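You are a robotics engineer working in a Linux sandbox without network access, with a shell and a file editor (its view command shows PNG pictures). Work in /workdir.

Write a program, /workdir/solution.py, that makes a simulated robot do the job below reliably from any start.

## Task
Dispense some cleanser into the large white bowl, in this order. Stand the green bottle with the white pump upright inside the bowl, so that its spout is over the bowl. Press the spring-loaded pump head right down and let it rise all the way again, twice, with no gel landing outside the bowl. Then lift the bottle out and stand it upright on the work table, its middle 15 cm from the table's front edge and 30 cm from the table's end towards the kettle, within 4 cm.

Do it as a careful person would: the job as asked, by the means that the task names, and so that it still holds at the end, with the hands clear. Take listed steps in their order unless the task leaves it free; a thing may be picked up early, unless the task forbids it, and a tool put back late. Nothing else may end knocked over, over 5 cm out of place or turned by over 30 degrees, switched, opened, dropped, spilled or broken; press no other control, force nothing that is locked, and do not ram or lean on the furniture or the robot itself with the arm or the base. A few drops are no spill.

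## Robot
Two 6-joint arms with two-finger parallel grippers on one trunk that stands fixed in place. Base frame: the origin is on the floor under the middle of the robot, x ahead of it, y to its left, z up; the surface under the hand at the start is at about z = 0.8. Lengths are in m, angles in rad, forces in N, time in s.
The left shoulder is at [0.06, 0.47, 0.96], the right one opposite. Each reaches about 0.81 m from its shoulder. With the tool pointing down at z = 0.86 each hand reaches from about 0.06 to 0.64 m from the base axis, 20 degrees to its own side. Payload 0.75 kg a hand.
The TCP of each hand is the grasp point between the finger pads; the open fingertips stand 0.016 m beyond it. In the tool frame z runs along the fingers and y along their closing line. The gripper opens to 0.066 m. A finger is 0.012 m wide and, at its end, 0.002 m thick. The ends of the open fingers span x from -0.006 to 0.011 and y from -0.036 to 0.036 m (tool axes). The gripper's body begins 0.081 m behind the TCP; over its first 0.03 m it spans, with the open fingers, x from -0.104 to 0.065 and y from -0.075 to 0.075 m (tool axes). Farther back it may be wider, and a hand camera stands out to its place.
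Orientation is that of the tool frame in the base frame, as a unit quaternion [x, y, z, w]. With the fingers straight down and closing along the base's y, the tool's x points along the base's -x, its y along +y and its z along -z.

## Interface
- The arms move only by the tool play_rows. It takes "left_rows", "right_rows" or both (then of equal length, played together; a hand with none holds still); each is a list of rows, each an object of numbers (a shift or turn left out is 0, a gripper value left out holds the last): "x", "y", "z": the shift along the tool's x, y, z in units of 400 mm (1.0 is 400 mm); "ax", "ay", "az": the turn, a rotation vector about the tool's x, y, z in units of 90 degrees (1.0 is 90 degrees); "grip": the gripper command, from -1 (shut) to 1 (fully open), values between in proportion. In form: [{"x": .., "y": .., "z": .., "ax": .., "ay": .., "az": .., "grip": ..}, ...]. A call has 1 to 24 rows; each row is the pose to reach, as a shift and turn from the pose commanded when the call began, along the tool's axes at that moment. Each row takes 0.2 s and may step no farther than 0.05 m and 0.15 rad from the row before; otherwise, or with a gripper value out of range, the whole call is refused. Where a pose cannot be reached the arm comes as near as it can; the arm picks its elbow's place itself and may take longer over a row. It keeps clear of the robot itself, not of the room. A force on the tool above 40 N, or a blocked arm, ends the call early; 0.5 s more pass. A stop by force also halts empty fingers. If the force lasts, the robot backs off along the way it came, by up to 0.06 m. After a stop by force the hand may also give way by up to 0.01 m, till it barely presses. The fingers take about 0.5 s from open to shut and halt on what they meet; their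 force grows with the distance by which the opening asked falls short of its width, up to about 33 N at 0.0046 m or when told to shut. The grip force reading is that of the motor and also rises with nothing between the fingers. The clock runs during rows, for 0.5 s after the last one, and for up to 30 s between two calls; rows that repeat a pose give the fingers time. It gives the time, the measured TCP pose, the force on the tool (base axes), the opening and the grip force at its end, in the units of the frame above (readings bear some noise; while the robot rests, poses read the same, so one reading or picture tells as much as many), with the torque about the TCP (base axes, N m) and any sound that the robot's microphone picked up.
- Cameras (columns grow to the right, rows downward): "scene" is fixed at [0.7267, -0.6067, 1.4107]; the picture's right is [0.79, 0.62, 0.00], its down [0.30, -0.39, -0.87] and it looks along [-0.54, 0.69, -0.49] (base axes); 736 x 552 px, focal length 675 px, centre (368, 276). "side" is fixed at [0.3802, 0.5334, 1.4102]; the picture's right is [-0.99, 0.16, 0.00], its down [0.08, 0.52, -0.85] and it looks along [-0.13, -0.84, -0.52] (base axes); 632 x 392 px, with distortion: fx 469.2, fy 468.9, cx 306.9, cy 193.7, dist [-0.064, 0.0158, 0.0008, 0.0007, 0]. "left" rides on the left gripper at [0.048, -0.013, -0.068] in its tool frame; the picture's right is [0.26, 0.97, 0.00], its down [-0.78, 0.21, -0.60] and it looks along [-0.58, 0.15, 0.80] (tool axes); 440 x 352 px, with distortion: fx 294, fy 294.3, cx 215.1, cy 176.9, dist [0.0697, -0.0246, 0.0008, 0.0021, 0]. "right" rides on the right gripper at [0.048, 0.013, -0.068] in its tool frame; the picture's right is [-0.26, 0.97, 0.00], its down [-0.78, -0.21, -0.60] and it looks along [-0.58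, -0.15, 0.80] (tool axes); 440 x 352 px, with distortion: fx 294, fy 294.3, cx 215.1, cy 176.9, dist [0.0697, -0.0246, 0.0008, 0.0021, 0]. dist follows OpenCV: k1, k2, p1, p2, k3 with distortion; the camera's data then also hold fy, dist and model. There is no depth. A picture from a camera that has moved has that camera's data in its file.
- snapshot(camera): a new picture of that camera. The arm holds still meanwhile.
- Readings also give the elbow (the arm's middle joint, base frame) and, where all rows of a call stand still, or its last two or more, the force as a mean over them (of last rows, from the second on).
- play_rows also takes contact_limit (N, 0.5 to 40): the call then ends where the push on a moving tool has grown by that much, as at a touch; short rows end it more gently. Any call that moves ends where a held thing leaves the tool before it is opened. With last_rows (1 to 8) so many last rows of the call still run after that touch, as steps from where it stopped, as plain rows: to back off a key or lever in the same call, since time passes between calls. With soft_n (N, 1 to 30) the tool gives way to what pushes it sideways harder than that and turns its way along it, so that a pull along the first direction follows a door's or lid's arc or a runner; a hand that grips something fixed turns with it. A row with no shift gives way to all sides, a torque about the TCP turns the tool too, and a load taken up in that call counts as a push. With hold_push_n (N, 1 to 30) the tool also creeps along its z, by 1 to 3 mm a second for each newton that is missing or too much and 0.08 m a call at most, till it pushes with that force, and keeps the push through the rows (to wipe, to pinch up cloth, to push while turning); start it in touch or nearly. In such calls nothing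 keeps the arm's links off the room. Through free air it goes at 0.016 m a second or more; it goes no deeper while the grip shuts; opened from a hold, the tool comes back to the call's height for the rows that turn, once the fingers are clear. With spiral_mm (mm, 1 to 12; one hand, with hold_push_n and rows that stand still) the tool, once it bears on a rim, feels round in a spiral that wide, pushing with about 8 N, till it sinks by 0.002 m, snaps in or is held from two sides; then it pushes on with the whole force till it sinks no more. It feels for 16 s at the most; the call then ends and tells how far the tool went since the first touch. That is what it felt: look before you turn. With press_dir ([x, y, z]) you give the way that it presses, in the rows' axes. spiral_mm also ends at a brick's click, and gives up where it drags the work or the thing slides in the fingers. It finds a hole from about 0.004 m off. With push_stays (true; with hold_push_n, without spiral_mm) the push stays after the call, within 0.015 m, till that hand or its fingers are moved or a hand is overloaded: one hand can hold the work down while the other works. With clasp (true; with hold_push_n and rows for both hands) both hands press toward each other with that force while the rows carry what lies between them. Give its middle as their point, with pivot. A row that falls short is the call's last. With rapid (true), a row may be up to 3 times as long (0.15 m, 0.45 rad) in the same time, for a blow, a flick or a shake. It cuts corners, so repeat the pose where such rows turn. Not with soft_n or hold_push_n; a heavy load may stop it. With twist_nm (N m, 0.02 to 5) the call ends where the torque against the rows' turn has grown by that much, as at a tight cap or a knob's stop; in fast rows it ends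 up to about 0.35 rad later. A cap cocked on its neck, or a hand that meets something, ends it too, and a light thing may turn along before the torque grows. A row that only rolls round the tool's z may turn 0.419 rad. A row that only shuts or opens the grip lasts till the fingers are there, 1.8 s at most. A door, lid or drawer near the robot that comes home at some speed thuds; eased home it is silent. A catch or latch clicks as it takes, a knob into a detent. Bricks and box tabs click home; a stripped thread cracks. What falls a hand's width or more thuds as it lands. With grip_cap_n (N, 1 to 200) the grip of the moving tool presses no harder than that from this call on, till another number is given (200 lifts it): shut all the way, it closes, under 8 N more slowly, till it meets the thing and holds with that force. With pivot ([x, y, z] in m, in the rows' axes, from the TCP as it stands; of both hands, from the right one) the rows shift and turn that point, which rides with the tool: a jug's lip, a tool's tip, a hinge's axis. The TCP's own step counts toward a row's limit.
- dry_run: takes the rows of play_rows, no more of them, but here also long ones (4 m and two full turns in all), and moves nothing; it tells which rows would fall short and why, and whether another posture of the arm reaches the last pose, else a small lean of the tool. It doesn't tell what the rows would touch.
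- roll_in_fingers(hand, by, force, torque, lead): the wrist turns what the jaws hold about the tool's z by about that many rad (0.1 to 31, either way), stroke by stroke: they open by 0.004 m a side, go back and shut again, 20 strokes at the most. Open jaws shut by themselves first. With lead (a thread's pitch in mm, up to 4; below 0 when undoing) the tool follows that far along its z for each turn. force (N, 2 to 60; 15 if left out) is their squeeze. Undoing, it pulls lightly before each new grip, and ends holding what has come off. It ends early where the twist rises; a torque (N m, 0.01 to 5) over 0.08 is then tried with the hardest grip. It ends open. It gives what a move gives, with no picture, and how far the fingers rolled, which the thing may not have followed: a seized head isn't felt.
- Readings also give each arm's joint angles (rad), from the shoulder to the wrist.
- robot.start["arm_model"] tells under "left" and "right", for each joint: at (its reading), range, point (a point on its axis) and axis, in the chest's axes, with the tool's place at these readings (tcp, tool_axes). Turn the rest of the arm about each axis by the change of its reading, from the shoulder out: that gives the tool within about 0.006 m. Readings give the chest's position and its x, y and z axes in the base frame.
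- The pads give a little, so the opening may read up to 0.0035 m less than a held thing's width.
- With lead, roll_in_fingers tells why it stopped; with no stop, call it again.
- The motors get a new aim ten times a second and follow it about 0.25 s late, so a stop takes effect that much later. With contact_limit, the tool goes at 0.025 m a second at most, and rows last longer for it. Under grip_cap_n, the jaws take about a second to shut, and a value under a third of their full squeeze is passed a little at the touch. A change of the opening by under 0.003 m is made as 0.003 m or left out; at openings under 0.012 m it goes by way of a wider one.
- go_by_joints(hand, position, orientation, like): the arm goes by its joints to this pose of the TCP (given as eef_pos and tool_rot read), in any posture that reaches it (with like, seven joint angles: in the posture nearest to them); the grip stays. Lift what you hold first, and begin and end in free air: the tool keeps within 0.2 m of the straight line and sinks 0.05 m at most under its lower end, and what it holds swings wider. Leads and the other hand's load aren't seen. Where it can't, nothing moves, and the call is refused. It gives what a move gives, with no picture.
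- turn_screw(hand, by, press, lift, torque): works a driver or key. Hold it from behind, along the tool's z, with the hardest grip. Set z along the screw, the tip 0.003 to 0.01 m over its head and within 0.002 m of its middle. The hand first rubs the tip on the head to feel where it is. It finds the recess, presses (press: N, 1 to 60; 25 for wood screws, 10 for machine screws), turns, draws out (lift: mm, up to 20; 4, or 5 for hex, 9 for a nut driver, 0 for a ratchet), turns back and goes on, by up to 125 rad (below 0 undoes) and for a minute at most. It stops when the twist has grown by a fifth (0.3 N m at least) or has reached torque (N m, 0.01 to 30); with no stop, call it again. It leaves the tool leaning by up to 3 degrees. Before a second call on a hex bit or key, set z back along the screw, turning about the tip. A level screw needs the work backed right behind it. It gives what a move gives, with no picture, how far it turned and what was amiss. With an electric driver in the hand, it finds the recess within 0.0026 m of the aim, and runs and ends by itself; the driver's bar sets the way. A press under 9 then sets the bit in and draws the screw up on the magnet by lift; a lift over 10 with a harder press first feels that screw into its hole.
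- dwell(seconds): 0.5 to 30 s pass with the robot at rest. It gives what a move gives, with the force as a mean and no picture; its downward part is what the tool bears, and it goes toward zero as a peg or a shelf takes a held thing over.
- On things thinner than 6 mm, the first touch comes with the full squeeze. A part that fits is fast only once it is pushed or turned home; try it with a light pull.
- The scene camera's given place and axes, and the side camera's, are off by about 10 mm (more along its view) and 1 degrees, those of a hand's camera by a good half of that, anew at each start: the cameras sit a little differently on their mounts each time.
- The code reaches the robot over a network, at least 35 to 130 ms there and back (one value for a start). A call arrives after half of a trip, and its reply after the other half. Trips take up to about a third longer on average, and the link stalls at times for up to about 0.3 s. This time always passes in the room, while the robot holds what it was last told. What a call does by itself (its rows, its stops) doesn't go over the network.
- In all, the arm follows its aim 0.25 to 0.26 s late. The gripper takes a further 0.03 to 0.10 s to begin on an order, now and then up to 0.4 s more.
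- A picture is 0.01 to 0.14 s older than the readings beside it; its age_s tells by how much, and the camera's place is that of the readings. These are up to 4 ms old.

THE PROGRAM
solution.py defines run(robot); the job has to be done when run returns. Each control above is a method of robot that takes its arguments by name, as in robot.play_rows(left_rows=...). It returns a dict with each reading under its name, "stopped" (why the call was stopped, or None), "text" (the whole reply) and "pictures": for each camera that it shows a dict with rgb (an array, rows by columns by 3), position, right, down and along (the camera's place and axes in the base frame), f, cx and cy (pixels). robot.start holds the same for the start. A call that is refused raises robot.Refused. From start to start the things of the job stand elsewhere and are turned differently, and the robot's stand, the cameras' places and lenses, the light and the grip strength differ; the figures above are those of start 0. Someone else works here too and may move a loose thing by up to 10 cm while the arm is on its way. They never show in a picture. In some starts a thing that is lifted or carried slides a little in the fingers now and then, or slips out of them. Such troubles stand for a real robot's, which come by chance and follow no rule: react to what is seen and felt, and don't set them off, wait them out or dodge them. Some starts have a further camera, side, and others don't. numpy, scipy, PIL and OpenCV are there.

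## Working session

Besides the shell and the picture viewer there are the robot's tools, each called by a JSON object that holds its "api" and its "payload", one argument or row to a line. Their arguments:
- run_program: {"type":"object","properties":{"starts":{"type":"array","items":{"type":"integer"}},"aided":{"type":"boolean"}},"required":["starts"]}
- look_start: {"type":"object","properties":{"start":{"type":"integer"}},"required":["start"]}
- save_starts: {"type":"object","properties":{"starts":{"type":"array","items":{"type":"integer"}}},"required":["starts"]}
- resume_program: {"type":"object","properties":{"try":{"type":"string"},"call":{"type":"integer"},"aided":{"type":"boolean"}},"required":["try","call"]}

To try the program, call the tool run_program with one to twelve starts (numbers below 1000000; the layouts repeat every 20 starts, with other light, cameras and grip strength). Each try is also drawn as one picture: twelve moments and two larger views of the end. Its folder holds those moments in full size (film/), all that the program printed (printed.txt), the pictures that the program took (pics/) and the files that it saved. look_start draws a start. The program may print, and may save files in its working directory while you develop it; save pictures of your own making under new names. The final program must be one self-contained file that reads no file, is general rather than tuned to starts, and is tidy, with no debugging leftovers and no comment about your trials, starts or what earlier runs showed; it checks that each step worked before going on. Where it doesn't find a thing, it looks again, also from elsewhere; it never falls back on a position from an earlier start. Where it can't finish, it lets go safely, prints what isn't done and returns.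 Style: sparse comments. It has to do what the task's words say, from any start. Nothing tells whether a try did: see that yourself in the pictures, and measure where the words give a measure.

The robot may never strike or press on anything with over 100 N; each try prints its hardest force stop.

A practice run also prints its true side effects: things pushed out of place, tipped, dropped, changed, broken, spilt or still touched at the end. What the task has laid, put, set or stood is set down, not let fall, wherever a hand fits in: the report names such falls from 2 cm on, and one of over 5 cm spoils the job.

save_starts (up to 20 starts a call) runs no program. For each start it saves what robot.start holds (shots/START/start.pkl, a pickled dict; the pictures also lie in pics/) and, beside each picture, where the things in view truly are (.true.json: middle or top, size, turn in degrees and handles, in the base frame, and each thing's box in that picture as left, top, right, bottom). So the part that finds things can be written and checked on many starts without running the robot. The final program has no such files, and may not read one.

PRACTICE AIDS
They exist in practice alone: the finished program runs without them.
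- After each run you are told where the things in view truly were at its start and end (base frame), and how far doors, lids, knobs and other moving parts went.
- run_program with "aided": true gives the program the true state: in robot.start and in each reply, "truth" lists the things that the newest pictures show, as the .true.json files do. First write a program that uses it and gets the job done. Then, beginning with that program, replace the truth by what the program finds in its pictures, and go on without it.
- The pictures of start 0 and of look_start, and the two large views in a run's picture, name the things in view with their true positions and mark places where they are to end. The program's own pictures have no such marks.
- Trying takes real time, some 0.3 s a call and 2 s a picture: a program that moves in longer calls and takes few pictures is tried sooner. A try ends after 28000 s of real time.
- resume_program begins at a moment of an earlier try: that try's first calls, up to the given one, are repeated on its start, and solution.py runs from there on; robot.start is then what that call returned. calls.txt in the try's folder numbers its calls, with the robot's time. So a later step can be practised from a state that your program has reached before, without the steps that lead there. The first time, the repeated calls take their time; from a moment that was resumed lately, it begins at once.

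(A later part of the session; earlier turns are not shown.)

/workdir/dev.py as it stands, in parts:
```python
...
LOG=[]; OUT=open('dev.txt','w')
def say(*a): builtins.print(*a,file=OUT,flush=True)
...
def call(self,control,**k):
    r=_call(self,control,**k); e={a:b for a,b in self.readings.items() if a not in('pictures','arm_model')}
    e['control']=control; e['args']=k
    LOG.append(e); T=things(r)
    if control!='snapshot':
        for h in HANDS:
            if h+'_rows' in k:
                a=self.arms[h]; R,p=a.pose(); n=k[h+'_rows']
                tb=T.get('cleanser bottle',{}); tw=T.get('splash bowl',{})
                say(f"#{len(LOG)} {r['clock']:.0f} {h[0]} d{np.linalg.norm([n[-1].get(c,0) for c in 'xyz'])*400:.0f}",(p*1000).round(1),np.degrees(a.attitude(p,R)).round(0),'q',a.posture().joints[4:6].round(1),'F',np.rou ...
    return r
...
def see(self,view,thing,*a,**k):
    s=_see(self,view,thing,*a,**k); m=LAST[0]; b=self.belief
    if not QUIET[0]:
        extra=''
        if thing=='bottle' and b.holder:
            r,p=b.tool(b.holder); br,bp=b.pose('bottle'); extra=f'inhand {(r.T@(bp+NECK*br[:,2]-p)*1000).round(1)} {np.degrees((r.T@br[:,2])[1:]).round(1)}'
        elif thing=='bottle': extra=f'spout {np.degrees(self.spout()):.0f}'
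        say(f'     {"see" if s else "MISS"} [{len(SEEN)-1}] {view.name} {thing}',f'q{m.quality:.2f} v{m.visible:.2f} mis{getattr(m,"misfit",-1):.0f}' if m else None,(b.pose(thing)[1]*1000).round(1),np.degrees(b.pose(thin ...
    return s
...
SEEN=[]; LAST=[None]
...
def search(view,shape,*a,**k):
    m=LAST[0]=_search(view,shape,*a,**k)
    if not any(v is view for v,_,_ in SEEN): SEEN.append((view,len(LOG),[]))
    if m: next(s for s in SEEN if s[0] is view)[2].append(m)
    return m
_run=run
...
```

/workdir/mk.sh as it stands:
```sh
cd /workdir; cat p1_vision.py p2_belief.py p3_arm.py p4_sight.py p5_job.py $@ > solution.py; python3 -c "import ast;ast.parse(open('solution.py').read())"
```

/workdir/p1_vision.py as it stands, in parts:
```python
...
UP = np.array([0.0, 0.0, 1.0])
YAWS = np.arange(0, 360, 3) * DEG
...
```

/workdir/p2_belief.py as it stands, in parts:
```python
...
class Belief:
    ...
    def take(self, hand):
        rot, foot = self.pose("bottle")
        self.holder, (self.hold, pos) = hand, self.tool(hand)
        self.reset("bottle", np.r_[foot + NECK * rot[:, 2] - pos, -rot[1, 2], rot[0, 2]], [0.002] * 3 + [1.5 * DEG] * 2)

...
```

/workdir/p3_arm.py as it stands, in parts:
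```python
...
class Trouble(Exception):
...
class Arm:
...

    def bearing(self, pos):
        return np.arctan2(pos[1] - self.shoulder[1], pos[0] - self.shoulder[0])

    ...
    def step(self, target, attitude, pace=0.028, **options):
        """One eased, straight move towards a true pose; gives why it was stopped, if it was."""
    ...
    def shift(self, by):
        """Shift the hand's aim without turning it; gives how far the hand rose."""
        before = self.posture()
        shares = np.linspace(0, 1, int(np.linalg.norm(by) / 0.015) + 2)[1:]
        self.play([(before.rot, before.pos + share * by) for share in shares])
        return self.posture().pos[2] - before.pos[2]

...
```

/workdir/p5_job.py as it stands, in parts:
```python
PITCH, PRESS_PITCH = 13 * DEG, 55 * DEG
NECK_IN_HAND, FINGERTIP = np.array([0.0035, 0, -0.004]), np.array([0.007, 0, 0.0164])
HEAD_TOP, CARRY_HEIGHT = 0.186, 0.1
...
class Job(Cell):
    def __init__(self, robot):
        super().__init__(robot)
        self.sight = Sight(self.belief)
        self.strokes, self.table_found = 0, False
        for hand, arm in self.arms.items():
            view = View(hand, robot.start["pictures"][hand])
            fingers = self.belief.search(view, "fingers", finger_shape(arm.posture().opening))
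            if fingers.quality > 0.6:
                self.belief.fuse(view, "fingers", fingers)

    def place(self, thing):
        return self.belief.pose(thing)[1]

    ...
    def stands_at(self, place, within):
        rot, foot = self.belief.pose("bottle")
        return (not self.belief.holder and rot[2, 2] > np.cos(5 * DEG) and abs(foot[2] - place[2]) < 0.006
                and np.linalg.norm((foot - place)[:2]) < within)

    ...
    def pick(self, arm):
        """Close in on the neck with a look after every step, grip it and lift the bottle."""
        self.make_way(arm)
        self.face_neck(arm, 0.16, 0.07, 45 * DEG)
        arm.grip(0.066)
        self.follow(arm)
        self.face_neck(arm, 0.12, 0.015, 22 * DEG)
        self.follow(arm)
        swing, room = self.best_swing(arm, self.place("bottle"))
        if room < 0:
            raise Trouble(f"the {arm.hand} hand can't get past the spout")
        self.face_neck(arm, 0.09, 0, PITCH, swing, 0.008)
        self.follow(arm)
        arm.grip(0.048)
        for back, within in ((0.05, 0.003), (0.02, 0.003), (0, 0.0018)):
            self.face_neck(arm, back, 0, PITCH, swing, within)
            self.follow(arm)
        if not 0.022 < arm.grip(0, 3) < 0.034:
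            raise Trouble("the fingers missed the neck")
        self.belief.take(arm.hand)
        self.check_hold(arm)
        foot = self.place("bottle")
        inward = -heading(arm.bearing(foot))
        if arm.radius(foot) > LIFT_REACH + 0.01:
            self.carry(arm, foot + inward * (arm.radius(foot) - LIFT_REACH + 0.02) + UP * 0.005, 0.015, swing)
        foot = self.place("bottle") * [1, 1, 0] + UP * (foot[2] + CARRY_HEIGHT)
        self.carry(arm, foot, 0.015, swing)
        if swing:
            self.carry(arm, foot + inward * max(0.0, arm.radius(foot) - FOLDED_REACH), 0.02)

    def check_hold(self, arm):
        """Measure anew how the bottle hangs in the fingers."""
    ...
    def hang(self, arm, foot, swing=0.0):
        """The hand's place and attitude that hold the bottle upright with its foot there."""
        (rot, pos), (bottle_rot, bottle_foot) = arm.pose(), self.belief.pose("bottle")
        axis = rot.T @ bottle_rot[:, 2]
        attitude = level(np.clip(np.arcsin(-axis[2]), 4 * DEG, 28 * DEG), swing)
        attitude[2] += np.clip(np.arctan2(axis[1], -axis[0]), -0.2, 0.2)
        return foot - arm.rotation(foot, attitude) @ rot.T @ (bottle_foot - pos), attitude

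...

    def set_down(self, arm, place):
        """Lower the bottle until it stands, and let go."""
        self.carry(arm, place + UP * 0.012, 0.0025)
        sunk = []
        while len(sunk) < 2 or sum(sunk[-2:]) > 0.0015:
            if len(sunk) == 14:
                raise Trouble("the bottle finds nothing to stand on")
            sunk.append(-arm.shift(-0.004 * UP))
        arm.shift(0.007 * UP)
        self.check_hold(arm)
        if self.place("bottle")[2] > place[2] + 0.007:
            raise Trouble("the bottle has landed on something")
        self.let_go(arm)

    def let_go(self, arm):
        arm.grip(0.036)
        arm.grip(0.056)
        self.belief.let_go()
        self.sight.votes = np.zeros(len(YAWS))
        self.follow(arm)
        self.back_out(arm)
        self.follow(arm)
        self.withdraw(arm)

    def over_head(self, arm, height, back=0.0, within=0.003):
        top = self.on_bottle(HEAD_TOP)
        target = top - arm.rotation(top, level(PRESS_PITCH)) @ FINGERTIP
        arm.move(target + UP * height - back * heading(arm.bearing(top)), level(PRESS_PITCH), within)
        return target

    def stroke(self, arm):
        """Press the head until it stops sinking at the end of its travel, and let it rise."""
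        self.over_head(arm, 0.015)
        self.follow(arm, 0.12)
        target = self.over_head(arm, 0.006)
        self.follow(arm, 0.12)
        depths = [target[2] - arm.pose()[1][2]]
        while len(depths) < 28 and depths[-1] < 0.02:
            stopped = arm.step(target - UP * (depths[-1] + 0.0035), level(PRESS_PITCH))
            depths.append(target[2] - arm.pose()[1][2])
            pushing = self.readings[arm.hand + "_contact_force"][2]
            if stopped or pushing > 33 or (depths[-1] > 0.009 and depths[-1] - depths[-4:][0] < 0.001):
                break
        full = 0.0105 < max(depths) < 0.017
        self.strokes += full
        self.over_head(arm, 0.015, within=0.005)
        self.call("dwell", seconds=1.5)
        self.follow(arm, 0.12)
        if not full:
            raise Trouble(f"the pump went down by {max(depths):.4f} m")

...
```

{"api": "run_program", "payload": {
  "starts": [21,23,25,26,28,29,31,32,34,35,36,37],
  "aided": true
}}

```text
start 21: the simulator could not run this start; take another

start 23: the program ran to its end; ended at 313 s after 185 calls; force stops 0; side effects: none; picture: runs/013_start23/film.png
truly, at the start (base frame, m): cleanser bottle middle [0.459, 0.118, 0.871], turned -38.0 degrees; splash bowl middle [0.356, -0.134, 0.833], turned 4.0 degrees; cleanser pump middle [0.466, 0.113, 0.975], slid to -0.0 (shut 0.0, open 0.013)
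truly, at the end (base frame, m): cleanser bottle middle [0.43, 0.189, 0.871], turned -32.0 degrees; splash bowl middle [0.356, -0.134, 0.833], turned 4.0 degrees; cleanser pump middle [0.437, 0.184, 0.975], slid to -0.0 (shut 0.0, open 0.013); work table top [0.658, -0.169, 0.8], turned -180.0 degrees
truly, parts that move: cleanser pump slides from 0 (shut) to 13 (open) mm: -0 at the start, -0 to 13 on the way, -0 at the end; work table brush drawer slides from 0 (shut) to 328 (open) mm: 0 at the start, 0 to 0 on the way, 0 at the end; timer dial turns from 0 (shut) to 180 (open) degrees: 0 at the start, 0 to 0 on the way, 0 at the end; work table mask drawer slides from 0 (shut) to 328 (open) mm: -0 at the start, -0 to -0 on the way, -0 at the end
Done: pumped twice into the bowl, and the bottle stands at its place.

start 25: the simulator could not run this start; take another

start 26: the simulator could not run this start; take another

start 28: the simulator could not run this start; take another

start 29: the program ran to its end; ended at 305 s after 184 calls; force stops 0; side effects: none; picture: runs/013_start29/film.png
truly, at the start (base frame, m): cleanser bottle middle [0.517, 0.101, 0.871], turned 150.0 degrees; splash bowl middle [0.376, -0.139, 0.833], turned -103.0 degrees; cleanser pump middle [0.509, 0.105, 0.975], slid to -0.0 (shut 0.0, open 0.013)
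truly, at the end (base frame, m): cleanser bottle middle [0.429, 0.189, 0.871], turned 147.0 degrees; splash bowl middle [0.376, -0.138, 0.833], turned -103.0 degrees; cleanser pump middle [0.422, 0.193, 0.975], slid to -0.0 (shut 0.0, open 0.013); work table top [0.658, -0.169, 0.8], turned -180.0 degrees
truly, parts that move: cleanser pump slides from 0 (shut) to 13 (open) mm: -0 at the start, -0 to 13 on the way, -0 at the end; work table brush drawer slides from 0 (shut) to 328 (open) mm: 0 at the start, 0 to 0 on the way, 0 at the end; timer dial turns from 0 (shut) to 180 (open) degrees: 0 at the start, 0 to 0 on the way, 0 at the end; work table mask drawer slides from 0 (shut) to 328 (open) mm: -0 at the start, -0 to -0 on the way, -0 at the end
Done: pumped twice into the bowl, and the bottle stands at its place.

start 31: the simulator could not run this start; take another

start 32: the simulator could not run this start; take another

start 34: the simulator could not run this start; take another

start 35: the simulator could not run this start; take another

start 36: the program ran to its end; ended at 396 s after 264 calls; force stops 0; side effects: none; picture: runs/013_start36/film.png
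truly, at the start (base frame, m): cleanser bottle middle [0.534, 0.057, 0.871], turned -97.0 degrees; splash bowl middle [0.396, -0.239, 0.833], turned -109.0 degrees; cleanser pump middle [0.533, 0.048, 0.975], slid to -0.0 (shut 0.0, open 0.013); work table top [0.658, -0.219, 0.8], turned 180.0 degrees
truly, at the end (base frame, m): cleanser bottle middle [0.434, 0.14, 0.871], turned -121.0 degrees; splash bowl middle [0.397, -0.239, 0.833], turned -109.0 degrees; cleanser pump middle [0.43, 0.133, 0.975], slid to -0.0 (shut 0.0, open 0.013); work table top [0.658, -0.219, 0.8], turned 180.0 degrees
truly, parts that move: cleanser pump slides from 0 (shut) to 13 (open) mm: -0 at the start, -0 to 13 on the way, -0 at the end; work table brush drawer slides from 0 (shut) to 328 (open) mm: 0 at the start, 0 to 0 on the way, 0 at the end; timer dial turns from 0 (shut) to 180 (open) degrees: 0 at the start, 0 to 0 on the way, 0 at the end; work table mask drawer slides from 0 (shut) to 328 (open) mm: -0 at the start, -0 to -0 on the way, -0 at the end; work table make-up drawer slides from 0 (shut) to 328 (open) mm: 0 at the start, 0 to 0 on the way, 0 at the end
Trouble: the bottle is not where it was
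Trouble: the bottle has landed on something
Done: pumped twice into the bowl, and the bottle stands at its place.

start 37: the simulator could not run this start; take another
```

```bash
cd /workdir; ls -d runs/013*; for d in runs/013*; do echo $d $(ls $d | tr '\n' ' '); done; python3 t_sum.py 013; free -m; df -h . | tail -1; nproc
```

```text
runs/013_start21
runs/013_start23
runs/013_start25
runs/013_start26
runs/013_start28
runs/013_start29
runs/013_start31
runs/013_start32
runs/013_start34
runs/013_start35
runs/013_start36
runs/013_start37
runs/013_start21 dev.txt pics printed.txt solution.py
runs/013_start23 calls.txt dev.txt film film.png log.pkl pics printed.txt seen.pkl solution.py
runs/013_start25 dev.txt pics printed.txt solution.py
runs/013_start26 dev.txt pics printed.txt solution.py
runs/013_start28 dev.txt pics printed.txt solution.py
runs/013_start29 calls.txt dev.txt film film.png log.pkl pics printed.txt seen.pkl solution.py
runs/013_start31 dev.txt pics printed.txt solution.py
runs/013_start32 dev.txt pics printed.txt solution.py
runs/013_start34 dev.txt pics printed.txt solution.py
runs/013_start35 dev.txt pics printed.txt solution.py
runs/013_start36 calls.txt dev.txt film film.png log.pkl pics printed.txt seen.pkl solution.py
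runs/013_start37 dev.txt pics printed.txt solution.py
21 nolog
23(L3) t311 picks2 strokes2 err[ 0. -1.] maxtilt3 peaks[13.0, 13.0] |  | DONE
25 nolog
26 nolog
28 nolog
29(L9) t303 picks2 strokes2 err[-1. -1.] maxtilt3 peaks[1.2, 13.0, 13.0] |  | DONE
31 nolog
32 nolog
34 nolog
35 nolog
36(L16) t395 picks4 strokes2 err[4. 0.] maxtilt3 peaks[13.0, 13.0, 1.4] | the bottle is not where it was ; the bottle has landed on something | DONE
37 nolog
               total        used        free      shared  buff/cache   available
Mem:            3984         361        3616          13         226        3623
Swap:              0           0           0
/dev/vda        252G  2.4G   79G   3% /
2
```

```bash
cd /workdir && for s in 21 25 26 28 31 32 34 35 37; do d=runs/013_start$s; echo "--- $s $(wc -l < $d/dev.txt) pics $(ls $d/pics | wc -l) $(stat -c %y $d/dev.txt | cut -c12-19)"; tail -2 $d/dev.txt | cut -c1-170; head -c 400 $d/printed.txt; done; for s in 23 29 36; do stat -c %y runs/013_start$s/dev.txt; done
```

```text
--- 21 44 pics 48 21:31:26
#38 57 l d55 [ 459.1 -121.   994.6] [15. -0. -0.] q [ 0.  -0.1] F [ 3. -5.  3.] 0.0275  [0.457, -0.116, 0.918] 1 -0.0
#39 58 l d6 [ 460.9 -118.6  988.9] [15. -0.  1.] q [-0.  -0.1] F [ 2. -5.  3.] 0.0275  [0.46, -0.113, 0.913] 1 -0.0
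--- 25 66 pics 58 21:49:05
     see [26] left bottle q0.88 v0.42 mis0 [577.   60.7 800.4] [ 0.2 -0. ] inhand [ 3.5  0.3 -4.3] [  0.3 -12.7]
#61 105 l d100 [585.2  57.2 997.7] [17. -0.  0.] q [-0.  -0.1] F [  0.   1. -15.] 0.0279  [0.578, 0.061, 0.927] 2 -0.0
Trouble: the left hand was stopped
--- 26 36 pics 40 21:42:13
== put
#34 64 l d208 [ 415.4   -8.1 1051.9] [13. -0.  0.] q [ 0.1 -0.2] F [ 13. -18.  -7.] 0.0278  [0.403, -0.011, 0.973] 2 -0.0
--- 28 90 pics 70 21:42:16
     see [31] side bottle q0.66 v1.00 mis0 [ 411.7 -115.3  807.1] [ 0.1 -0.1] spout 120
#74 100 r d209 [ 351.7 -173.5 1045.1] [55. -0. -1.] q [0.  0.8] F [ -9. -10.  -4.] 0.066  [0.414, -0.112, 0.878] 0 -0.0
--- 31 64 pics 58 21:42:15
#54 75 r d4 [ 439.7 -192.4  947.4] [13. -1. -0.] q [ 0.  -0.7] F [-1. -0. 12.] 0.0274  [0.429, -0.201, 0.878] 0 -0.0
#55 76 r d7 [ 439.3 -192.6  947.1] [14. -1. -0.] q [ 0.  -0.7] F [-2. -1. -0.] 0.0274  [0.429, -0.201, 0.878] 0 -0.0
--- 32 71 pics 60 21:42:19
#60 79 r d0 [ 443.1 -177.5  948.3] [15.  0.  0.] q [-0.  -0.7] F [2. 3. 1.] 0.0357  [0.44, -0.183, 0.878] 0 -0.0
#61 81 r d0 [ 443.2 -178.6  946.2] [15.  0.  0.] q [-0.  -0.7] F [1. 2. 0.] 0.0555  [0.44, -0.183, 0.878] 0 -0.0
--- 34 68 pics 54 21:31:22
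#60 85 r d294 [ 326.4 -122.4 1016.5] [45. -1. -4.] q [-0.   0.4] F [2. 0. 8.] 0.0661  [0.417, -0.003, 0.871] 0 -0.0
#61 86 r d0 [ 326.3 -122.4 1016. ] [45. -1. -4.] q [-0.   0.4] F [ 1. -0.  7.] 0.0661  [0.417, -0.003, 0.871] 0 -0.0
--- 35 37 pics 42 21:42:19
== put_in_bowl
#35 63 r d254 [ 417.6 -268.5 1047.6] [12.  1.  2.] q [-0.1 -0.4] F [15.  7. -5.] 0.0275  [0.407, -0.267, 0.97] 2 -0.0
--- 37 44 pics 48 21:42:19
#38 64 l d52 [ 323.5 -155.4  994.7] [14. -1. -1.] q [-0.  -0.2] F [-0. -3.  3.] 0.0276  [0.313, -0.151, 0.924] 1 -0.0
#39 65 l d7 [ 323.3 -152.3  987.7] [14. -1. -1.] q [-0.  -0.2] F [ 0. -3.  3.] 0.0276  [0.312, -0.148, 0.917] 1 -0.0
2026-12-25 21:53:42.766214403 +0000
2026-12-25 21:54:06.358213344 +0000
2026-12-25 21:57:51.118203250 +0000
```

```bash
cd /workdir && tail -28 runs/013_start25/dev.txt | cut -c1-180; echo; grep -n -B12 -A8 'landed' runs/013_start36/dev.txt | cut -c1-180
```

```text
#35 52 r d0 [ 249.1 -365.  1160.4] [100.  -1.  13.] q [0.  2.1] F [-2.  1. -3.] 0.0659  [0.577, 0.059, 0.871] 0 -0.0
== withdraw
#36 54 l d41 [ 576.2   60.  1086.2] [39.  0. -0.] q [0.  0.8] F [-21.  16. -10.] 0.0  [0.577, 0.059, 0.871] 0 -0.0
#37 55 l d0 [ 576.5   59.4 1086.5] [39.  0. -0.] q [0.  0.8] F [-22.  16. -10.] 0.0655  [0.577, 0.059, 0.871] 0 -0.0
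== survey
#38 59 l d370 [ 246.   194.8 1143.2] [ 85.   2. -16.] q [-0.   1.8] F [  9. -12.   9.] 0.0655  [0.577, 0.059, 0.871] 0 -0.0
#39 62 r d166 [ 241.  -200.8 1149.7] [86. -2. 28.] q [-0.   1.8] F [ -6. -11. -10.] 0.0659  [0.577, 0.059, 0.871] 0 -0.0
     FIND bowl True [ 472.5 -248.2  799.8] spout 315 [..19]
     FIND bottle True [577.5  60.1 800. ] spout 315 [..19]
== pick
#44 76 r d160 [ 252.  -355.8 1156.8] [102.  -2.  15.] q [0.  2.1] F [10.  8.  7.] 0.0659  [0.577, 0.059, 0.871] 0 -0.0
#45 80 l d255 [ 450.8  153.6 1022.2] [45.  0.  1.] q [0.  0.5] F [ 2. -1.  7.] 0.0655  [0.577, 0.059, 0.871] 0 -0.0
#46 81 l d0 [ 450.6  153.9 1021.6] [45.  0.  1.] q [0.  0.5] F [ 1. -0.  6.] 0.0655  [0.577, 0.059, 0.871] 0 -0.0
     see [20] left bottle q0.89 v0.74 mis0 [577.6  60.1 800. ] [-0. -0.] spout 315
#48 84 l d78 [487.6 128.1 957.6] [22. -1. -0.] q [-0.  -0.3] F [ 2. -4.  7.] 0.0655  [0.577, 0.059, 0.871] 0 -0.0
     see [21] left bottle q0.93 v0.60 mis0 [577.6  60.1 800. ] [-0. -0.] spout 315
#50 88 l d32 [507.5 114.9 935.4] [14. -0. -0.] q [ 0.  -0.6] F [-11.   7.   5.] 0.0655  [0.577, 0.059, 0.871] 0 -0.0
     see [22] left bottle q0.90 v0.60 mis0 [577.7  60.2 800.1] [-0. -0.] spout 315
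#52 90 l d0 [507.8 114.  935.4] [14. -0. -0.] q [ 0.  -0.6] F [-10.   6.   5.] 0.0475  [0.577, 0.059, 0.871] 0 -0.0
#53 92 l d43 [541.5  88.9 943.3] [13. -0. -0.] q [ 0.  -0.5] F [-13.   9.   3.] 0.0475  [0.577, 0.059, 0.871] 0 -0.0
     see [23] left bottle q0.90 v0.55 mis0 [577.6  60.2 800.2] [-0. -0.] spout 318
#55 94 l d31 [566.7  69.2 941.5] [13. -0.  0.] q [-0.  -0.5] F [-15.   9.   2.] 0.0475  [0.577, 0.059, 0.871] 0 -0.0
     see [24] left bottle q0.89 v0.55 mis1 [577.6  60.3 800.4] [ 0. -0.] spout 318
#57 97 l d19 [581.4  57.9 941.9] [13. -0.  0.] q [-0.  -0.4] F [-15.  11.   3.] 0.0475  [0.577, 0.059, 0.871] 0 -0.0
     see [25] left bottle q0.91 v0.48 mis0 [577.6  60.3 800.4] [ 0. -0.] spout 318
#59 100 l d0 [582.2  56.9 941.9] [13. -0.  0.] q [-0.  -0.4] F [-15.  10.   3.] 0.0279  [0.577, 0.059, 0.871] 0 -0.0
     see [26] left bottle q0.88 v0.42 mis0 [577.   60.7 800.4] [ 0.2 -0. ] inhand [ 3.5  0.3 -4.3] [  0.3 -12.7]
#61 105 l d100 [585.2  57.2 997.7] [17. -0.  0.] q [-0.  -0.1] F [  0.   1. -15.] 0.0279  [0.578, 0.061, 0.927] 2 -0.0

128-     see [45] side bottle q0.84 v1.00 mis0 [ 404.3 -233.4  848.3] [-0.2  0.1] inhand [ 5.  -0.1 -4.4] [ -0.1 -11.4]
129-== set_down
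130-#110 206 r d30 [ 404.4 -233.1  961.8] [12. -0. -0.] q [-0.  -0.8] F [1. 2. 6.] 0.0277  [0.397, -0.239, 0.89] 1 0.0003
131-#111 207 r d3 [ 405.  -233.8  957.8] [12. -1. -0.] q [ 0.  -0.8] F [-4. -5.  4.] 0.0277  [0.397, -0.24, 0.887] 0 0.0003
132-#112 208 r d7 [ 405.4 -231.5  957.2] [12. -1. -0.] q [ 0.  -0.8] F [-7. -6. -7.] 0.0277  [0.397, -0.238, 0.886] 1 0.0003
133-#113 209 r d7 [ 405.7 -230.1  958.1] [12. -0. -0.] q [-0.  -0.8] F [ -6.  -2. -13.] 0.0277  [0.397, -0.237, 0.887] 1 0.0003
134-#114 210 r d6 [ 407.7 -231.7  960.7] [12. -1.  0.] q [ 0.  -0.8] F [  3.   0. -13.] 0.0277  [0.4, -0.238, 0.889] 0 0.0003
135-     see [46] right bottle q0.81 v0.39 mis0 [ 405.8 -234.7  818.2] [0.1 0.2] inhand [ 4.9 -0.2 -4.4] [  0.  -11.3]
136-#116 212 r d4 [ 408.3 -231.5  963.8] [11. -1.  0.] q [ 0.  -0.8] F [ 0.  2. -6.] 0.0277  [0.401, -0.237, 0.892] 1 0.0003
137-#117 213 r d4 [ 408.8 -231.   967.8] [10. -1.  0.] q [ 0.  -0.8] F [-1. -2.  4.] 0.0277  [0.403, -0.236, 0.896] 2 0.0003
138-#118 214 r d7 [ 408.  -231.3  962.9] [11. -1.  0.] q [ 0.  -0.8] F [  1.   1. -15.] 0.0277  [0.401, -0.237, 0.892] 1 0.0003
139-     see [47] right bottle q0.79 v0.39 mis0 [ 407.  -233.5  820.2] [-0.3 -0.1] inhand [ 4.9 -0.2 -4.3] [  0.  -11.4]
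140:!! Trouble: the bottle has landed on something
141-== recover
142-#120 218 r d90 [ 405.6 -230.9 1045.8] [12. -1.  1.] q [ 0.  -0.4] F [  2.  -0. -16.] 0.0277  [0.397, -0.237, 0.975] 0 0.0003
143-== put_in_bowl
144-#121 219 r d3 [ 405.5 -230.3 1047. ] [12. -0. -0.] q [-0.  -0.4] F [ -0.   3. -10.] 0.0277  [0.398, -0.238, 0.976] 0 0.0003
145-     see [48] right bottle q0.82 v0.38 mis0 [ 403.9 -233.9  904.3] [-0.   0.4] inhand [ 5.  -0.1 -4.4] [  0.1 -11.4]
146-     see [49] left bowl q0.82 v1.00 mis0 [ 401.8 -234.3  799.9]  
147-     see [50] scene bowl q0.66 v1.00 mis0 [ 401.8 -234.3  799.9]  
148-     see [51] side bowl q0.68 v1.00 mis0 [ 401.8 -234.3  799.9]  
```

```bash
cd /workdir && head -38 runs/013_start25/dev.txt | cut -c1-180; echo; awk '/== pump/,/== stroke/' runs/013_start29/dev.txt | head -3 | cut -c1-150; grep -E '^#' runs/013_start29/dev.txt | awk '$NF>0.0008' | head -3 | cut -c1-180;  grep -E '^#' runs/013_start36/dev.txt | awk '$NF>0.0008' | tail -3 | cut -c1-180
```

```text
== survey
#1 3 l d78 [ 241.9  199.4 1146.2] [ 86.  -0. -15.] q [0.  1.8] F [ 10. -12.  11.] 0.0659  [0.572, 0.056, 0.871] 0 -0.0
#2 6 r d95 [ 241.2 -196.8 1145.8] [86.  0. 30.] q [0.  1.8] F [ 8. 13. 10.] 0.0659  [0.572, 0.056, 0.871] 0 -0.0
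     FIND bowl True [ 467.4 -256.6  798.2] spout 0 [..5]
     FIND bottle True [573.4  57.7 798.2] spout 315 [..5]
== find_table
#7 21 l d161 [ 252.1  359.8 1160.8] [ 99.   0. -14.] q [0.  2.1] F [11. -7.  9.] 0.0659  [0.572, 0.056, 0.871] 0 -0.0
     see [6] left table q0.90 v1.00 mis0 [327.5 440.5 798.2]  
     see [7] scene table q1.00 v1.00 mis1 [328.4 439.3 798.4]  
     see [8] side table q0.91 v0.43 mis0 [328.4 439.8 798.4]  
== pick
#11 25 r d160 [ 250.6 -362.5 1159.9] [100.  -1.  13.] q [0.  2.1] F [10.  7.  8.] 0.0659  [0.572, 0.056, 0.871] 0 -0.0
#12 29 l d322 [ 447.8  158.5 1017.5] [45.  0.  1.] q [0.  0.5] F [-1.  0.  6.] 0.0659  [0.572, 0.056, 0.871] 0 -0.0
#13 30 l d0 [ 447.8  158.5 1017.2] [45.  0.  1.] q [0.  0.5] F [-1.  0.  5.] 0.0659  [0.572, 0.056, 0.871] 0 -0.0
     see [9] left bottle q0.92 v0.77 mis2 [573.2  58.5 798.9] [-0. -0.] spout 315
#15 32 l d76 [482.1 127.  956.4] [22. -0. -0.] q [ 0.  -0.4] F [ 3. -2.  6.] 0.0659  [0.572, 0.056, 0.871] 0 -0.0
     see [10] left bottle q0.94 v0.60 mis1 [573.6  58.7 799.2] [-0. -0.] spout 315
#17 34 l d33 [503.3 112.4 934.6] [14. -1. -0.] q [-0.  -0.6] F [-12.   8.   5.] 0.0659  [0.572, 0.056, 0.871] 0 -0.0
     see [11] left bottle q0.92 v0.60 mis0 [573.6  58.7 799.3] [-0. -0.] spout 315
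#19 35 l d0 [504.9 113.3 934.5] [14. -0. -0.] q [ 0.  -0.6] F [-9.  9.  6.] 0.0481  [0.572, 0.056, 0.871] 0 -0.0
#20 36 l d43 [537.5  85.6 940.6] [13. -1.  0.] q [-0.  -0.5] F [-13.   9.   3.] 0.0481  [0.572, 0.056, 0.871] 0 -0.0
     see [12] left bottle q0.90 v0.57 mis0 [573.7  58.7 799.5] [-0. -0.] spout 315
#22 38 l d30 [562.6  69.4 941.4] [13. -0. -0.] q [ 0.  -0.5] F [-13.  11.   3.] 0.0481  [0.572, 0.056, 0.871] 0 -0.0
     see [13] left bottle q0.90 v0.54 mis1 [573.8  58.8 799.8] [ 0. -0.] spout 315
#24 40 l d21 [580.2  56.2 941.6] [13. -0. -0.] q [ 0.  -0.4] F [-14.  13.   3.] 0.0481  [0.572, 0.056, 0.871] 0 -0.0
#25 41 l d3 [580.   54.4 941.3] [13. -0.  0.] q [-0.  -0.4] F [1. 0. 3.] 0.0481  [0.572, 0.056, 0.871] 0 -0.0
#26 42 l d5 [575.5  56.4 934.5] [13. -1.  0.] q [-0.  -0.4] F [ 9. -7.  1.] 0.0481  [0.572, 0.056, 0.871] 0 -0.0
#27 42 l d9 [575.9  57.9 932.6] [14. -0. -0.] q [ 0.  -0.4] F [-4.  4. -5.] 0.0481  [0.572, 0.056, 0.871] 0 -0.0
#28 44 l d11 [577.   55.3 936.8] [14. -0. -0.] q [-0.  -0.4] F [-4.  4. -6.] 0.0481  [0.572, 0.056, 0.871] 0 -0.0
#29 45 l d5 [577.8  55.4 938.4] [13. -0.  0.] q [ 0.  -0.4] F [ 4. -2. -7.] 0.0481  [0.572, 0.056, 0.871] 0 -0.0
#30 46 l d3 [577.6  55.2 941.5] [13. -0. -0.] q [ 0.  -0.4] F [  3.  -3. -10.] 0.0481  [0.572, 0.056, 0.871] 0 -0.0
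     see [14] left bottle q0.90 v0.48 mis0 [573.9  58.8 799.9] [ 0. -0.] spout 315
#32 48 l d0 [577.8  55.3 941.9] [13. -0. -0.] q [ 0.  -0.4] F [ 6. -5. -2.] 0.0279  [0.572, 0.056, 0.871] 0 -0.0
     see [15] left bottle q0.88 v0.41 mis0 [572.6  58.9 800.1] [0.3 0. ] inhand [ 3.9  0.3 -4. ] [ -0.1 -12.7]
#34 51 l d100 [ 576.7   55.9 1039.1] [13.  0. -0.] q [ 0.  -0.2] F [-2. -0. -2.] 0.0 stopped in row 8 (left hand): the held thing left the tool; the commanded pose is now the measu
!! Trouble: the left hand was stopped
== recover
== withdraw

== pump
#80 166 l d237 [ 231.8  146.6 1103.1] [67.  1. 15.] q [0.  1.2] F [  7. -12.   5.] 0.0559  [0.376, -0.14, 0.878] 0 -0.0
     see [30] left bowl q0.74 v1.00 mis0 [ 375.  -136.5  802.5]  
#26 44 l d2 [521.9 101.7 945.1] [13.  7. -2.] q [ 0.4 -0.6] F [-8.  7.  6.] 0.0481  [0.517, 0.101, 0.871] 0 0.0012
#95 182 r d4 [ 369.6 -141.7 1008.9] [54. -1. -1.] q [-0.   0.6] F [ 2.  2. 10.] 0.0029  [0.376, -0.14, 0.878] 0 0.0026
#96 184 r d4 [ 369.1 -141.4 1007.1] [54. -1. -0.] q [0.  0.6] F [-4. -3.  5.] 0.0029  [0.376, -0.14, 0.878] 0 0.0043
#227 347 r d23 [ 406.3 -232.1 1049.4] [12.  2. -0.] q [-0.2 -0.4] F [  0.   2. -18.] 0.0281  [0.4, -0.239, 0.979] 0 0.0009
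#229 349 r d3 [ 408.7 -233.5 1055. ] [10. -1. -0.] q [ 0.  -0.4] F [13.  8. -9.] 0.0281  [0.404, -0.239, 0.985] 2 0.0009
#252 380 r d7 [438.2 149.2 938.8] [10. -0.  0.] q [-0.  -0.3] F [ 4.  6. -6.] 0.0554  [0.434, 0.14, 0.871] 0 0.0014
```

```bash
cd /workdir && grep -o 'stopped in row.*' runs/013_start25/dev.txt; cat t_seen.py; python3 t_seen.py runs/013_start36 "[46,43,45,44]" 2
```

```text
stopped in row 8 (left hand): the held thing left the tool; the commanded pose is now the measured one [0.577, 0.059, 0.871] 0 -0.0
import pickle,sys,cv2,numpy as np
S=pickle.load(open(sys.argv[1]+'/seen.pkl','rb')); sel=eval(sys.argv[2]) if len(sys.argv)>2 else range(len(S)); ims=[]
for i in sel:
    if i>=len(S): continue
    name,n,rgb,ok,ms=S[i]; rgb=cv2.imdecode(rgb,1); ok=np.unpackbits(ok)[:rgb.size//3].reshape(rgb.shape[:2])>0; im=rgb[:,:,::-1].copy(); im[~ok]//=2
    for px,hits,q,v in ms:
        for p,w in zip(px,hits):
            if abs(p).max()<3000: cv2.circle(im,tuple(p.round().astype(int)),1,(255,0,0) if w>.5 else (0,0,255),-1)
    im=cv2.resize(im,(440,352),interpolation=cv2.INTER_AREA)
    cv2.putText(im,f'{i} #{n} {name} '+' '.join(f'{q:.2f}/{v:.2f}' for _,_,q,v in ms),(3,14),0,.45,(0,0,0),3); cv2.putText(im,f'{i} #{n} {name} '+' '.join(f'{q:.2f}/{v:.2f}' for _,_,q,v in ms),(3,14),0,.45,(0,255,255),1); ims.append(im)
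c=min(len(ims),int(sys.argv[3]) if len(sys.argv)>3 else 4)
while len(ims)%c: ims.append(np.zeros_like(ims[0]))
cv2.imwrite('v/seen.jpg',np.vstack([np.hstack(ims[j:j+c]) for j in range(0,len(ims),c)])); print(len(S))
89
```

View /workdir/v/seen.jpg

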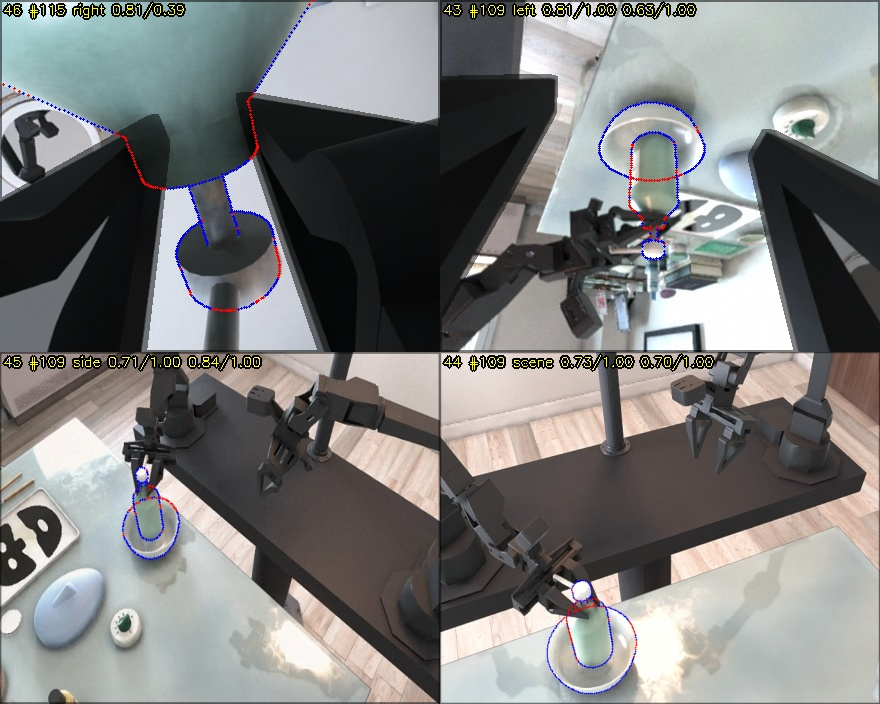

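```bash
cd /workdir && sed -n '/== stroke/,$p' runs/013_start36/dev.txt | sed -n '/== pick/,$p' | cut -c1-150 | grep -v ' l d' | tail -62 | head -52; sed -n 22,36p runs/013_start29/dev.txt | cut -c1-150
```

```text
#207 322 r d92 [ 275.2 -323.6 1019.3] [45.  0.  1.] q [-0.   0.6] F [8. 8. 6.] 0.0659  [0.399, -0.238, 0.878] 0 -0.0
#208 323 r d0 [ 274.9 -323.9 1018.8] [45.  0.  1.] q [-0.   0.6] F [8. 7. 6.] 0.0659  [0.399, -0.238, 0.878] 0 -0.0
     see [70] right bottle q0.75 v0.70 mis0 [ 403.6 -235.1  806.6] [-0.2  0. ] spout 219
#210 326 r d68 [ 307.  -303.8  973. ] [21. -0.  0.] q [ 0.  -0.3] F [-1. -0. 11.] 0.0659  [0.399, -0.238, 0.878] 0 -0.0
     see [71] right bottle q0.84 v0.51 mis0 [ 403.6 -235.2  806.7] [-0.2  0. ] spout 219
#212 328 r d40 [ 332.9 -288.3  945.9] [13.  1. -1.] q [-0.1 -0.9] F [-3. -3.  9.] 0.0659  [0.399, -0.238, 0.878] 0 -0.0
     see [72] right bottle q0.89 v0.53 mis1 [ 403.7 -235.2  806.8] [-0.2  0.1] spout 219
#214 331 r d0 [ 333.  -287.9  945.7] [13.  1. -1.] q [-0.1 -0.9] F [-3. -2. 11.] 0.0479  [0.399, -0.238, 0.878] 0 -0.0
#215 332 r d43 [ 363.4 -264.3  946.9] [13.  1. -0.] q [-0.1 -0.9] F [-9. -9.  3.] 0.0479  [0.399, -0.238, 0.878] 0 -0.0
#216 333 r d4 [ 367.3 -261.8  946. ] [13.  2. -1.] q [-0.1 -0.9] F [-12.  -3.   7.] 0.0479  [0.399, -0.238, 0.878] 0 -0.0
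     see [73] right bottle q0.86 v0.52 mis1 [ 403.8 -235.2  806.8] [-0.2  0.1] spout 219
#218 335 r d28 [ 388.3 -246.   950.3] [13.  1. -0.] q [-0.1 -0.8] F [-9. -8.  4.] 0.0479  [0.399, -0.238, 0.878] 0 -0.0
#219 336 r d4 [ 391.6 -243.9  948.1] [13.  1. -0.] q [-0.1 -0.8] F [-10.  -9.   4.] 0.0479  [0.399, -0.238, 0.878] 0 -0.0
     see [74] right bottle q0.84 v0.51 mis1 [ 403.9 -235.2  806.8] [-0.2  0.1] spout 219
#221 338 r d17 [ 405.6 -233.5  948.8] [13.  1. -1.] q [-0.1 -0.8] F [-10.  -8.   4.] 0.0479  [0.399, -0.238, 0.878] 0 -0.0
#222 340 r d2 [ 406.7 -230.3  948.3] [13.  1. -0.] q [-0.1 -0.8] F [-12.  -8.   4.] 0.0479  [0.4, -0.237, 0.878] 1 0.0009
     see [75] right bottle q0.82 v0.45 mis11 [ 403.6 -235.4  807. ] [0.  0.3] spout 219
#224 342 r d0 [ 406.5 -230.8  948.7] [13.  2. -0.] q [-0.1 -0.8] F [-10.  -5.   5.] 0.0281  [0.4, -0.237, 0.878] 1 0.0009
     see [76] right bottle q0.81 v0.39 mis1 [ 402.  -236.1  807.2] [1.2 1.1] inhand [ 3.9 -0.4 -4.7] [  0.  -11.2]
#226 346 r d100 [ 402.9 -231.7 1025.9] [14.  1.  0.] q [-0.1 -0.4] F [  1.   2. -18.] 0.0281  [0.394, -0.239, 0.956] 2 0.0009
#227 347 r d23 [ 406.3 -232.1 1049.4] [12.  2. -0.] q [-0.2 -0.4] F [  0.   2. -18.] 0.0281  [0.4, -0.239, 0.979] 0 0.0009
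     see [77] right bottle q0.80 v0.39 mis0 [ 402.9 -236.1  907.8] [0.6 0.5] inhand [ 4.2 -0.2 -5. ] [ -0.1 -11.1]
#229 349 r d3 [ 408.7 -233.5 1055. ] [10. -1. -0.] q [ 0.  -0.4] F [13.  8. -9.] 0.0281  [0.404, -0.239, 0.985] 2 0.0009
     see [78] right bottle q0.82 v0.39 mis0 [ 407.9 -235.7  913.7] [-0.6 -0.2] inhand [ 4.2 -0.2 -5. ] [ -0.1 -11. ]
== put
#231 356 r d370 [ 430.1  135.3 1054.7] [10. -1. -1.] q [ 0.2 -0.1] F [-18. -20.  -5.] 0.0274  [0.426, 0.122, 0.984] 2 0.0
#232 357 r d12 [ 432.1  146.4 1055. ] [10. -1. -1.] q [ 0.2 -0. ] F [-20. -20.  -5.] 0.0274  [0.428, 0.133, 0.985] 2 0.0001
     see [79] right bottle q0.91 v0.38 mis5 [433.2 139.2 912.5] [-0.6  1.5] inhand [ 4.8 -0.4 -5.2] [ 0.  -9.6]
#234 360 r d72 [435.1 150.5 990.1] [ 9. -1. -0.] q [ 0.  -0.2] F [3. 4. 3.] 0.0274  [0.43, 0.14, 0.919] 1 0.0001
     see [80] right bottle q0.88 v0.37 mis1 [434.7 145.1 846.5] [-0.1  0.3] inhand [ 5.2 -0.4 -5.4] [ 0.  -9.1]
== set_down
#236 363 r d34 [432.8 148.6 956.1] [ 9. -0. -0.] q [-0.  -0.3] F [2. 5. 3.] 0.0274  [0.428, 0.139, 0.885] 0 0.0001
#237 364 r d4 [434.4 147.  949.9] [10. -0.  0.] q [-0.  -0.3] F [-10. -16.   1.] 0.0274  [0.429, 0.136, 0.879] 1 0.0001
#238 366 r d8 [437.1 148.1 953.3] [10. -0. -0.] q [ 0.  -0.3] F [-13. -22.  -0.] 0.0274  [0.432, 0.137, 0.883] 1 0.0001
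     see [81] right bottle q0.88 v0.37 mis0 [435.4 141.3 810.2] [0.4 1. ] inhand [ 5.5 -0.3 -5.7] [ 0.  -8.8]
#240 368 r d4 [437.6 148.3 952.7] [10. -1. -0.] q [ 0.  -0.3] F [ -7. -12.   2.] 0.0274  [0.432, 0.138, 0.882] 1 0.0001
#241 369 r d4 [437.8 148.4 946.9] [10. -1.  0.] q [ 0.  -0.3] F [-12. -19.   2.] 0.0274  [0.432, 0.138, 0.876] 1 0.0001
#242 370 r d4 [438.  148.7 945.2] [ 9. -1. -0.] q [ 0.  -0.3] F [-7. -9.  2.] 0.0274  [0.433, 0.139, 0.875] 1 0.0001
#243 371 r d4 [438.2 148.9 942.2] [ 9. -1. -0.] q [ 0.  -0.3] F [ -7. -12.   3.] 0.0274  [0.433, 0.139, 0.871] 1 0.0001
#244 372 r d4 [438.4 149.  942. ] [ 9. -1. -0.] q [ 0.  -0.3] F [-10. -13.   4.] 0.0274  [0.434, 0.139, 0.871] 0 0.0001
#245 372 r d4 [438.7 149.3 941.9] [ 8. -1. -0.] q [ 0.  -0.3] F [-12. -17.   6.] 0.0274  [0.434, 0.14, 0.871] 0 0.0001
#246 373 r d7 [438.8 149.6 941.6] [ 8. -1. -0.] q [ 0.  -0.3] F [ -7. -12.   0.] 0.0274  [0.434, 0.14, 0.871] 0 0.0001
     see [82] right bottle q0.89 v0.37 mis0 [438.4 144.8 798.3] [-0.2  0.1] inhand [ 5.6 -0.3 -5.8] [-0.  -8.7]
== let_go
#248 376 r d0 [438.8 149.6 941.2] [ 9. -0.  0.] q [-0.  -0.3] F [ -7. -10.   0.] 0.0364  [0.434, 0.14, 0.871] 0 0.0005
#249 377 r d0 [438.9 149.7 941.8] [ 9. -0. -0.] q [-0.  -0.3] F [-5. -6.  3.] 0.0554  [0.434, 0.14, 0.871] 0 0.0002
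     see [83] right bottle q0.90 v0.44 mis0 [437.5 144.7 798.2] [0.  0.2] spout 240
== back_out
#251 379 r d7 [438.6 149.7 941.1] [ 9. -0. -0.] q [-0.  -0.3] F [-1.  2. -3.] 0.0554  [0.434, 0.14, 0.871] 0 0.0005
#252 380 r d7 [438.2 149.2 938.8] [10. -0.  0.] q [-0.  -0.3] F [ 4.  6. -6.] 0.0554  [0.434, 0.14, 0.871] 0 0.0014
#253 381 r d7 [438.  148.9 939.1] [10. -0.  0.] q [-0.  -0.3] F [ 6.  9. -8.] 0.0554  [0.434, 0.14, 0.871] 0 0.0003
#254 382 r d7 [437.9 148.6 940.4] [11. -0.  0.] q [-0.  -0.3] F [ 0. -0. -9.] 0.0554  [0.434, 0.14, 0.871] 0 -0.0
#21 40 l d5 [479.1 126.3 943.3] [13.  7. -2.] q [ 0.3 -0.7] F [-11.   8.   4.] 0.0481  [0.517, 0.101, 0.871] 0 -0.0
     see [12] left bottle q0.89 v0.49 mis1 [516.2 103.8 802.5] [ 0. -0.] spout 150
#23 41 l d29 [503.2 111.3 945.2] [13.  7. -2.] q [ 0.3 -0.6] F [-12.  10.   2.] 0.0481  [0.517, 0.101, 0.871] 0 -0.0
     see [13] left bottle q0.78 v0.47 mis0 [516.  103.9 802.4] [ 0. -0.] spout 150
#25 43 l d20 [521.3 101.5 945.7] [13.  7. -2.] q [ 0.4 -0.6] F [-12.  10.   3.] 0.0481  [0.517, 0.101, 0.871] 0 0.0001
#26 44 l d2 [521.9 101.7 945.1] [13.  7. -2.] q [ 0.4 -0.6] F [-8.  7.  6.] 0.0481  [0.517, 0.101, 0.871] 0 0.0012
#27 45 l d4 [521.3 100.9 946.1] [13.  7. -2.] q [ 0.4 -0.6] F [ 5. -2.  7.] 0.0481  [0.517, 0.101, 0.871] 0 0.0005
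#28 46 l d5 [518.6 101.9 941.4] [13.  7. -2.] q [ 0.3 -0.6] F [ 4. -3.  7.] 0.0481  [0.517, 0.101, 0.871] 0 -0.0
#29 47 l d5 [517.7 102.1 938.3] [14.  7. -2.] q [ 0.4 -0.6] F [-7.  5.  0.] 0.0481  [0.517, 0.101, 0.871] 0 -0.0
#30 48 l d8 [520.8 101.5 941. ] [14.  7. -2.] q [ 0.4 -0.6] F [-7.  6. -1.] 0.0481  [0.518, 0.1, 0.871] 1 -0.0
#31 49 l d3 [520.   99.3 943.1] [13.  7. -2.] q [ 0.3 -0.6] F [ 2. -3.  2.] 0.0481  [0.517, 0.1, 0.871] 0 -0.0
     see [14] left bottle q0.78 v0.42 mis2 [516.6 103.4 802.7] [ 0. -0.] spout 150
#33 51 l d0 [520.8 100.9 943. ] [13.  7. -2.] q [ 0.4 -0.6] F [ 2. -2. -0.] 0.0279  [0.517, 0.1, 0.871] 1 0.0003
     see [15] left bottle q0.71 v0.36 mis0 [513.4 104.2 802.3] [ 0.9 -0.2] inhand [ 2.5 -0.1 -4.6] [ -0.5 -12. ]
#35 54 l d100 [ 517.9  102.6 1016.3] [15.  7. -2.] q [ 0.5 -0.4] F [ -0.  -1. -15.] 0.0279  [0.513, 0.104, 0.945] 2 0.0003
```

```bash
cd /workdir && python3 - <<'E'
import re
s=open('p5_job.py').read()
s=s.replace("np.array([0.0035, 0, -0.004])","np.array([0.0035, 0, 0.002])")
old=s[s.index("    def set_down("):s.index("    def let_go(")]
new='''    def lower(self, arm, place):
        """Lower the bottle in steps until it sinks no more; gives how far the hand's aim has run ahead."""
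        heights, ahead = [self.place("bottle")[2] - place[2]], 0.0
        for _ in range(24):
            if arm.step(*self.hang(arm, place + UP * min(heights[-1] - 0.004, 0.6 * heights[-1]))):
                break
            if heights[-1] > 0.016 >= self.place("bottle")[2] - place[2]:
                self.check_hold(arm)
            heights.append(self.place("bottle")[2] - place[2])
            ahead = ahead + 0.004 if heights[-2] - heights[-1] < 0.001 else 0.0
            if ahead > 0.007 and (heights[-1] < 0.004 or arm.push() > 20) or heights[-1] < -0.006:
                return ahead
        raise Trouble("the bottle could not be lowered")

    def set_down(self, arm, place):
        arm.shift(min(0.9 * self.lower(arm, place), 0.016) * UP)
        self.check_hold(arm)
        if self.place("bottle")[2] > place[2] + 0.007:
            raise Trouble("the bottle has landed on something")
        self.let_go(arm)

'''
s=s.replace(old,new)
s=s.replace('''            pushing = self.readings[arm.hand + "_contact_force"][2]
            if stopped or pushing > 33 or''','''            if stopped or arm.push() > 33 or''')
s=s.replace("self.over_head(arm, 0.015, within=0.005)","self.over_head(arm, 0.015, -0.004, 0.005)")
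s=s.replace("self.strokes, self.table_found = 0, False","self.strokes, self.table_found, self.stood = 0, False, False")
s=s.replace("return (not self.belief.holder and rot[2, 2]","return (self.stood and rot[2, 2]")
s=s.replace("        self.belief.take(arm.hand)\n","        self.belief.take(arm.hand)\n        self.stood = False\n")
s=s.replace("        self.belief.let_go()\n        self.sight.votes = np.zeros(len(YAWS))\n","        self.belief.let_go()\n        self.stood, self.sight.votes = True, np.zeros(len(YAWS))\n")
open('p5_job.py','w').write(s)
s=open('p3_arm.py').read()
s=s.replace('''    def bearing(self, pos):''','''    def push(self):
        return self.cell.readings[self.hand + "_contact_force"][2]

    def bearing(self, pos):''')
open('p3_arm.py','w').write(s)
s=open('dev.py').read()
s=s.replace('''    if not any(v is view for v,_,_ in SEEN): SEEN.append((view,len(LOG),[]))
    if m: next(s for s in SEEN if s[0] is view)[2].append(m)
''','''    if not hasattr(view,'idx'):
        view.idx=len(SEEN); SEEN.append((view.name,len(LOG),cv2.imencode('.jpg',view.rgb,[1,92])[1],np.packbits(view.maps[...,2]>0),[]))
    if m: SEEN[view.idx][4].append((m.px.astype('f4'),m.hits.astype('f2'),m.quality,m.visible))
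''').replace("[{len(SEEN)-1}] {view.name}","[{view.idx}] {view.name}")
s=re.sub(r"pickle.dump\(\[\(v.name.*\n","pickle.dump(SEEN,open('seen.pkl','wb'))\n        import resource; say('maxrss MB',resource.getrusage(0).ru_maxrss//1024,'cpu',round(time.process_time()))\n",s)
s=s.replace("r['stopped'] or ''","(r['stopped'] or '')[:62]")
open('dev.py','w').write(s)
E
sh mk.sh dev.py
```

```text
(no output)
```

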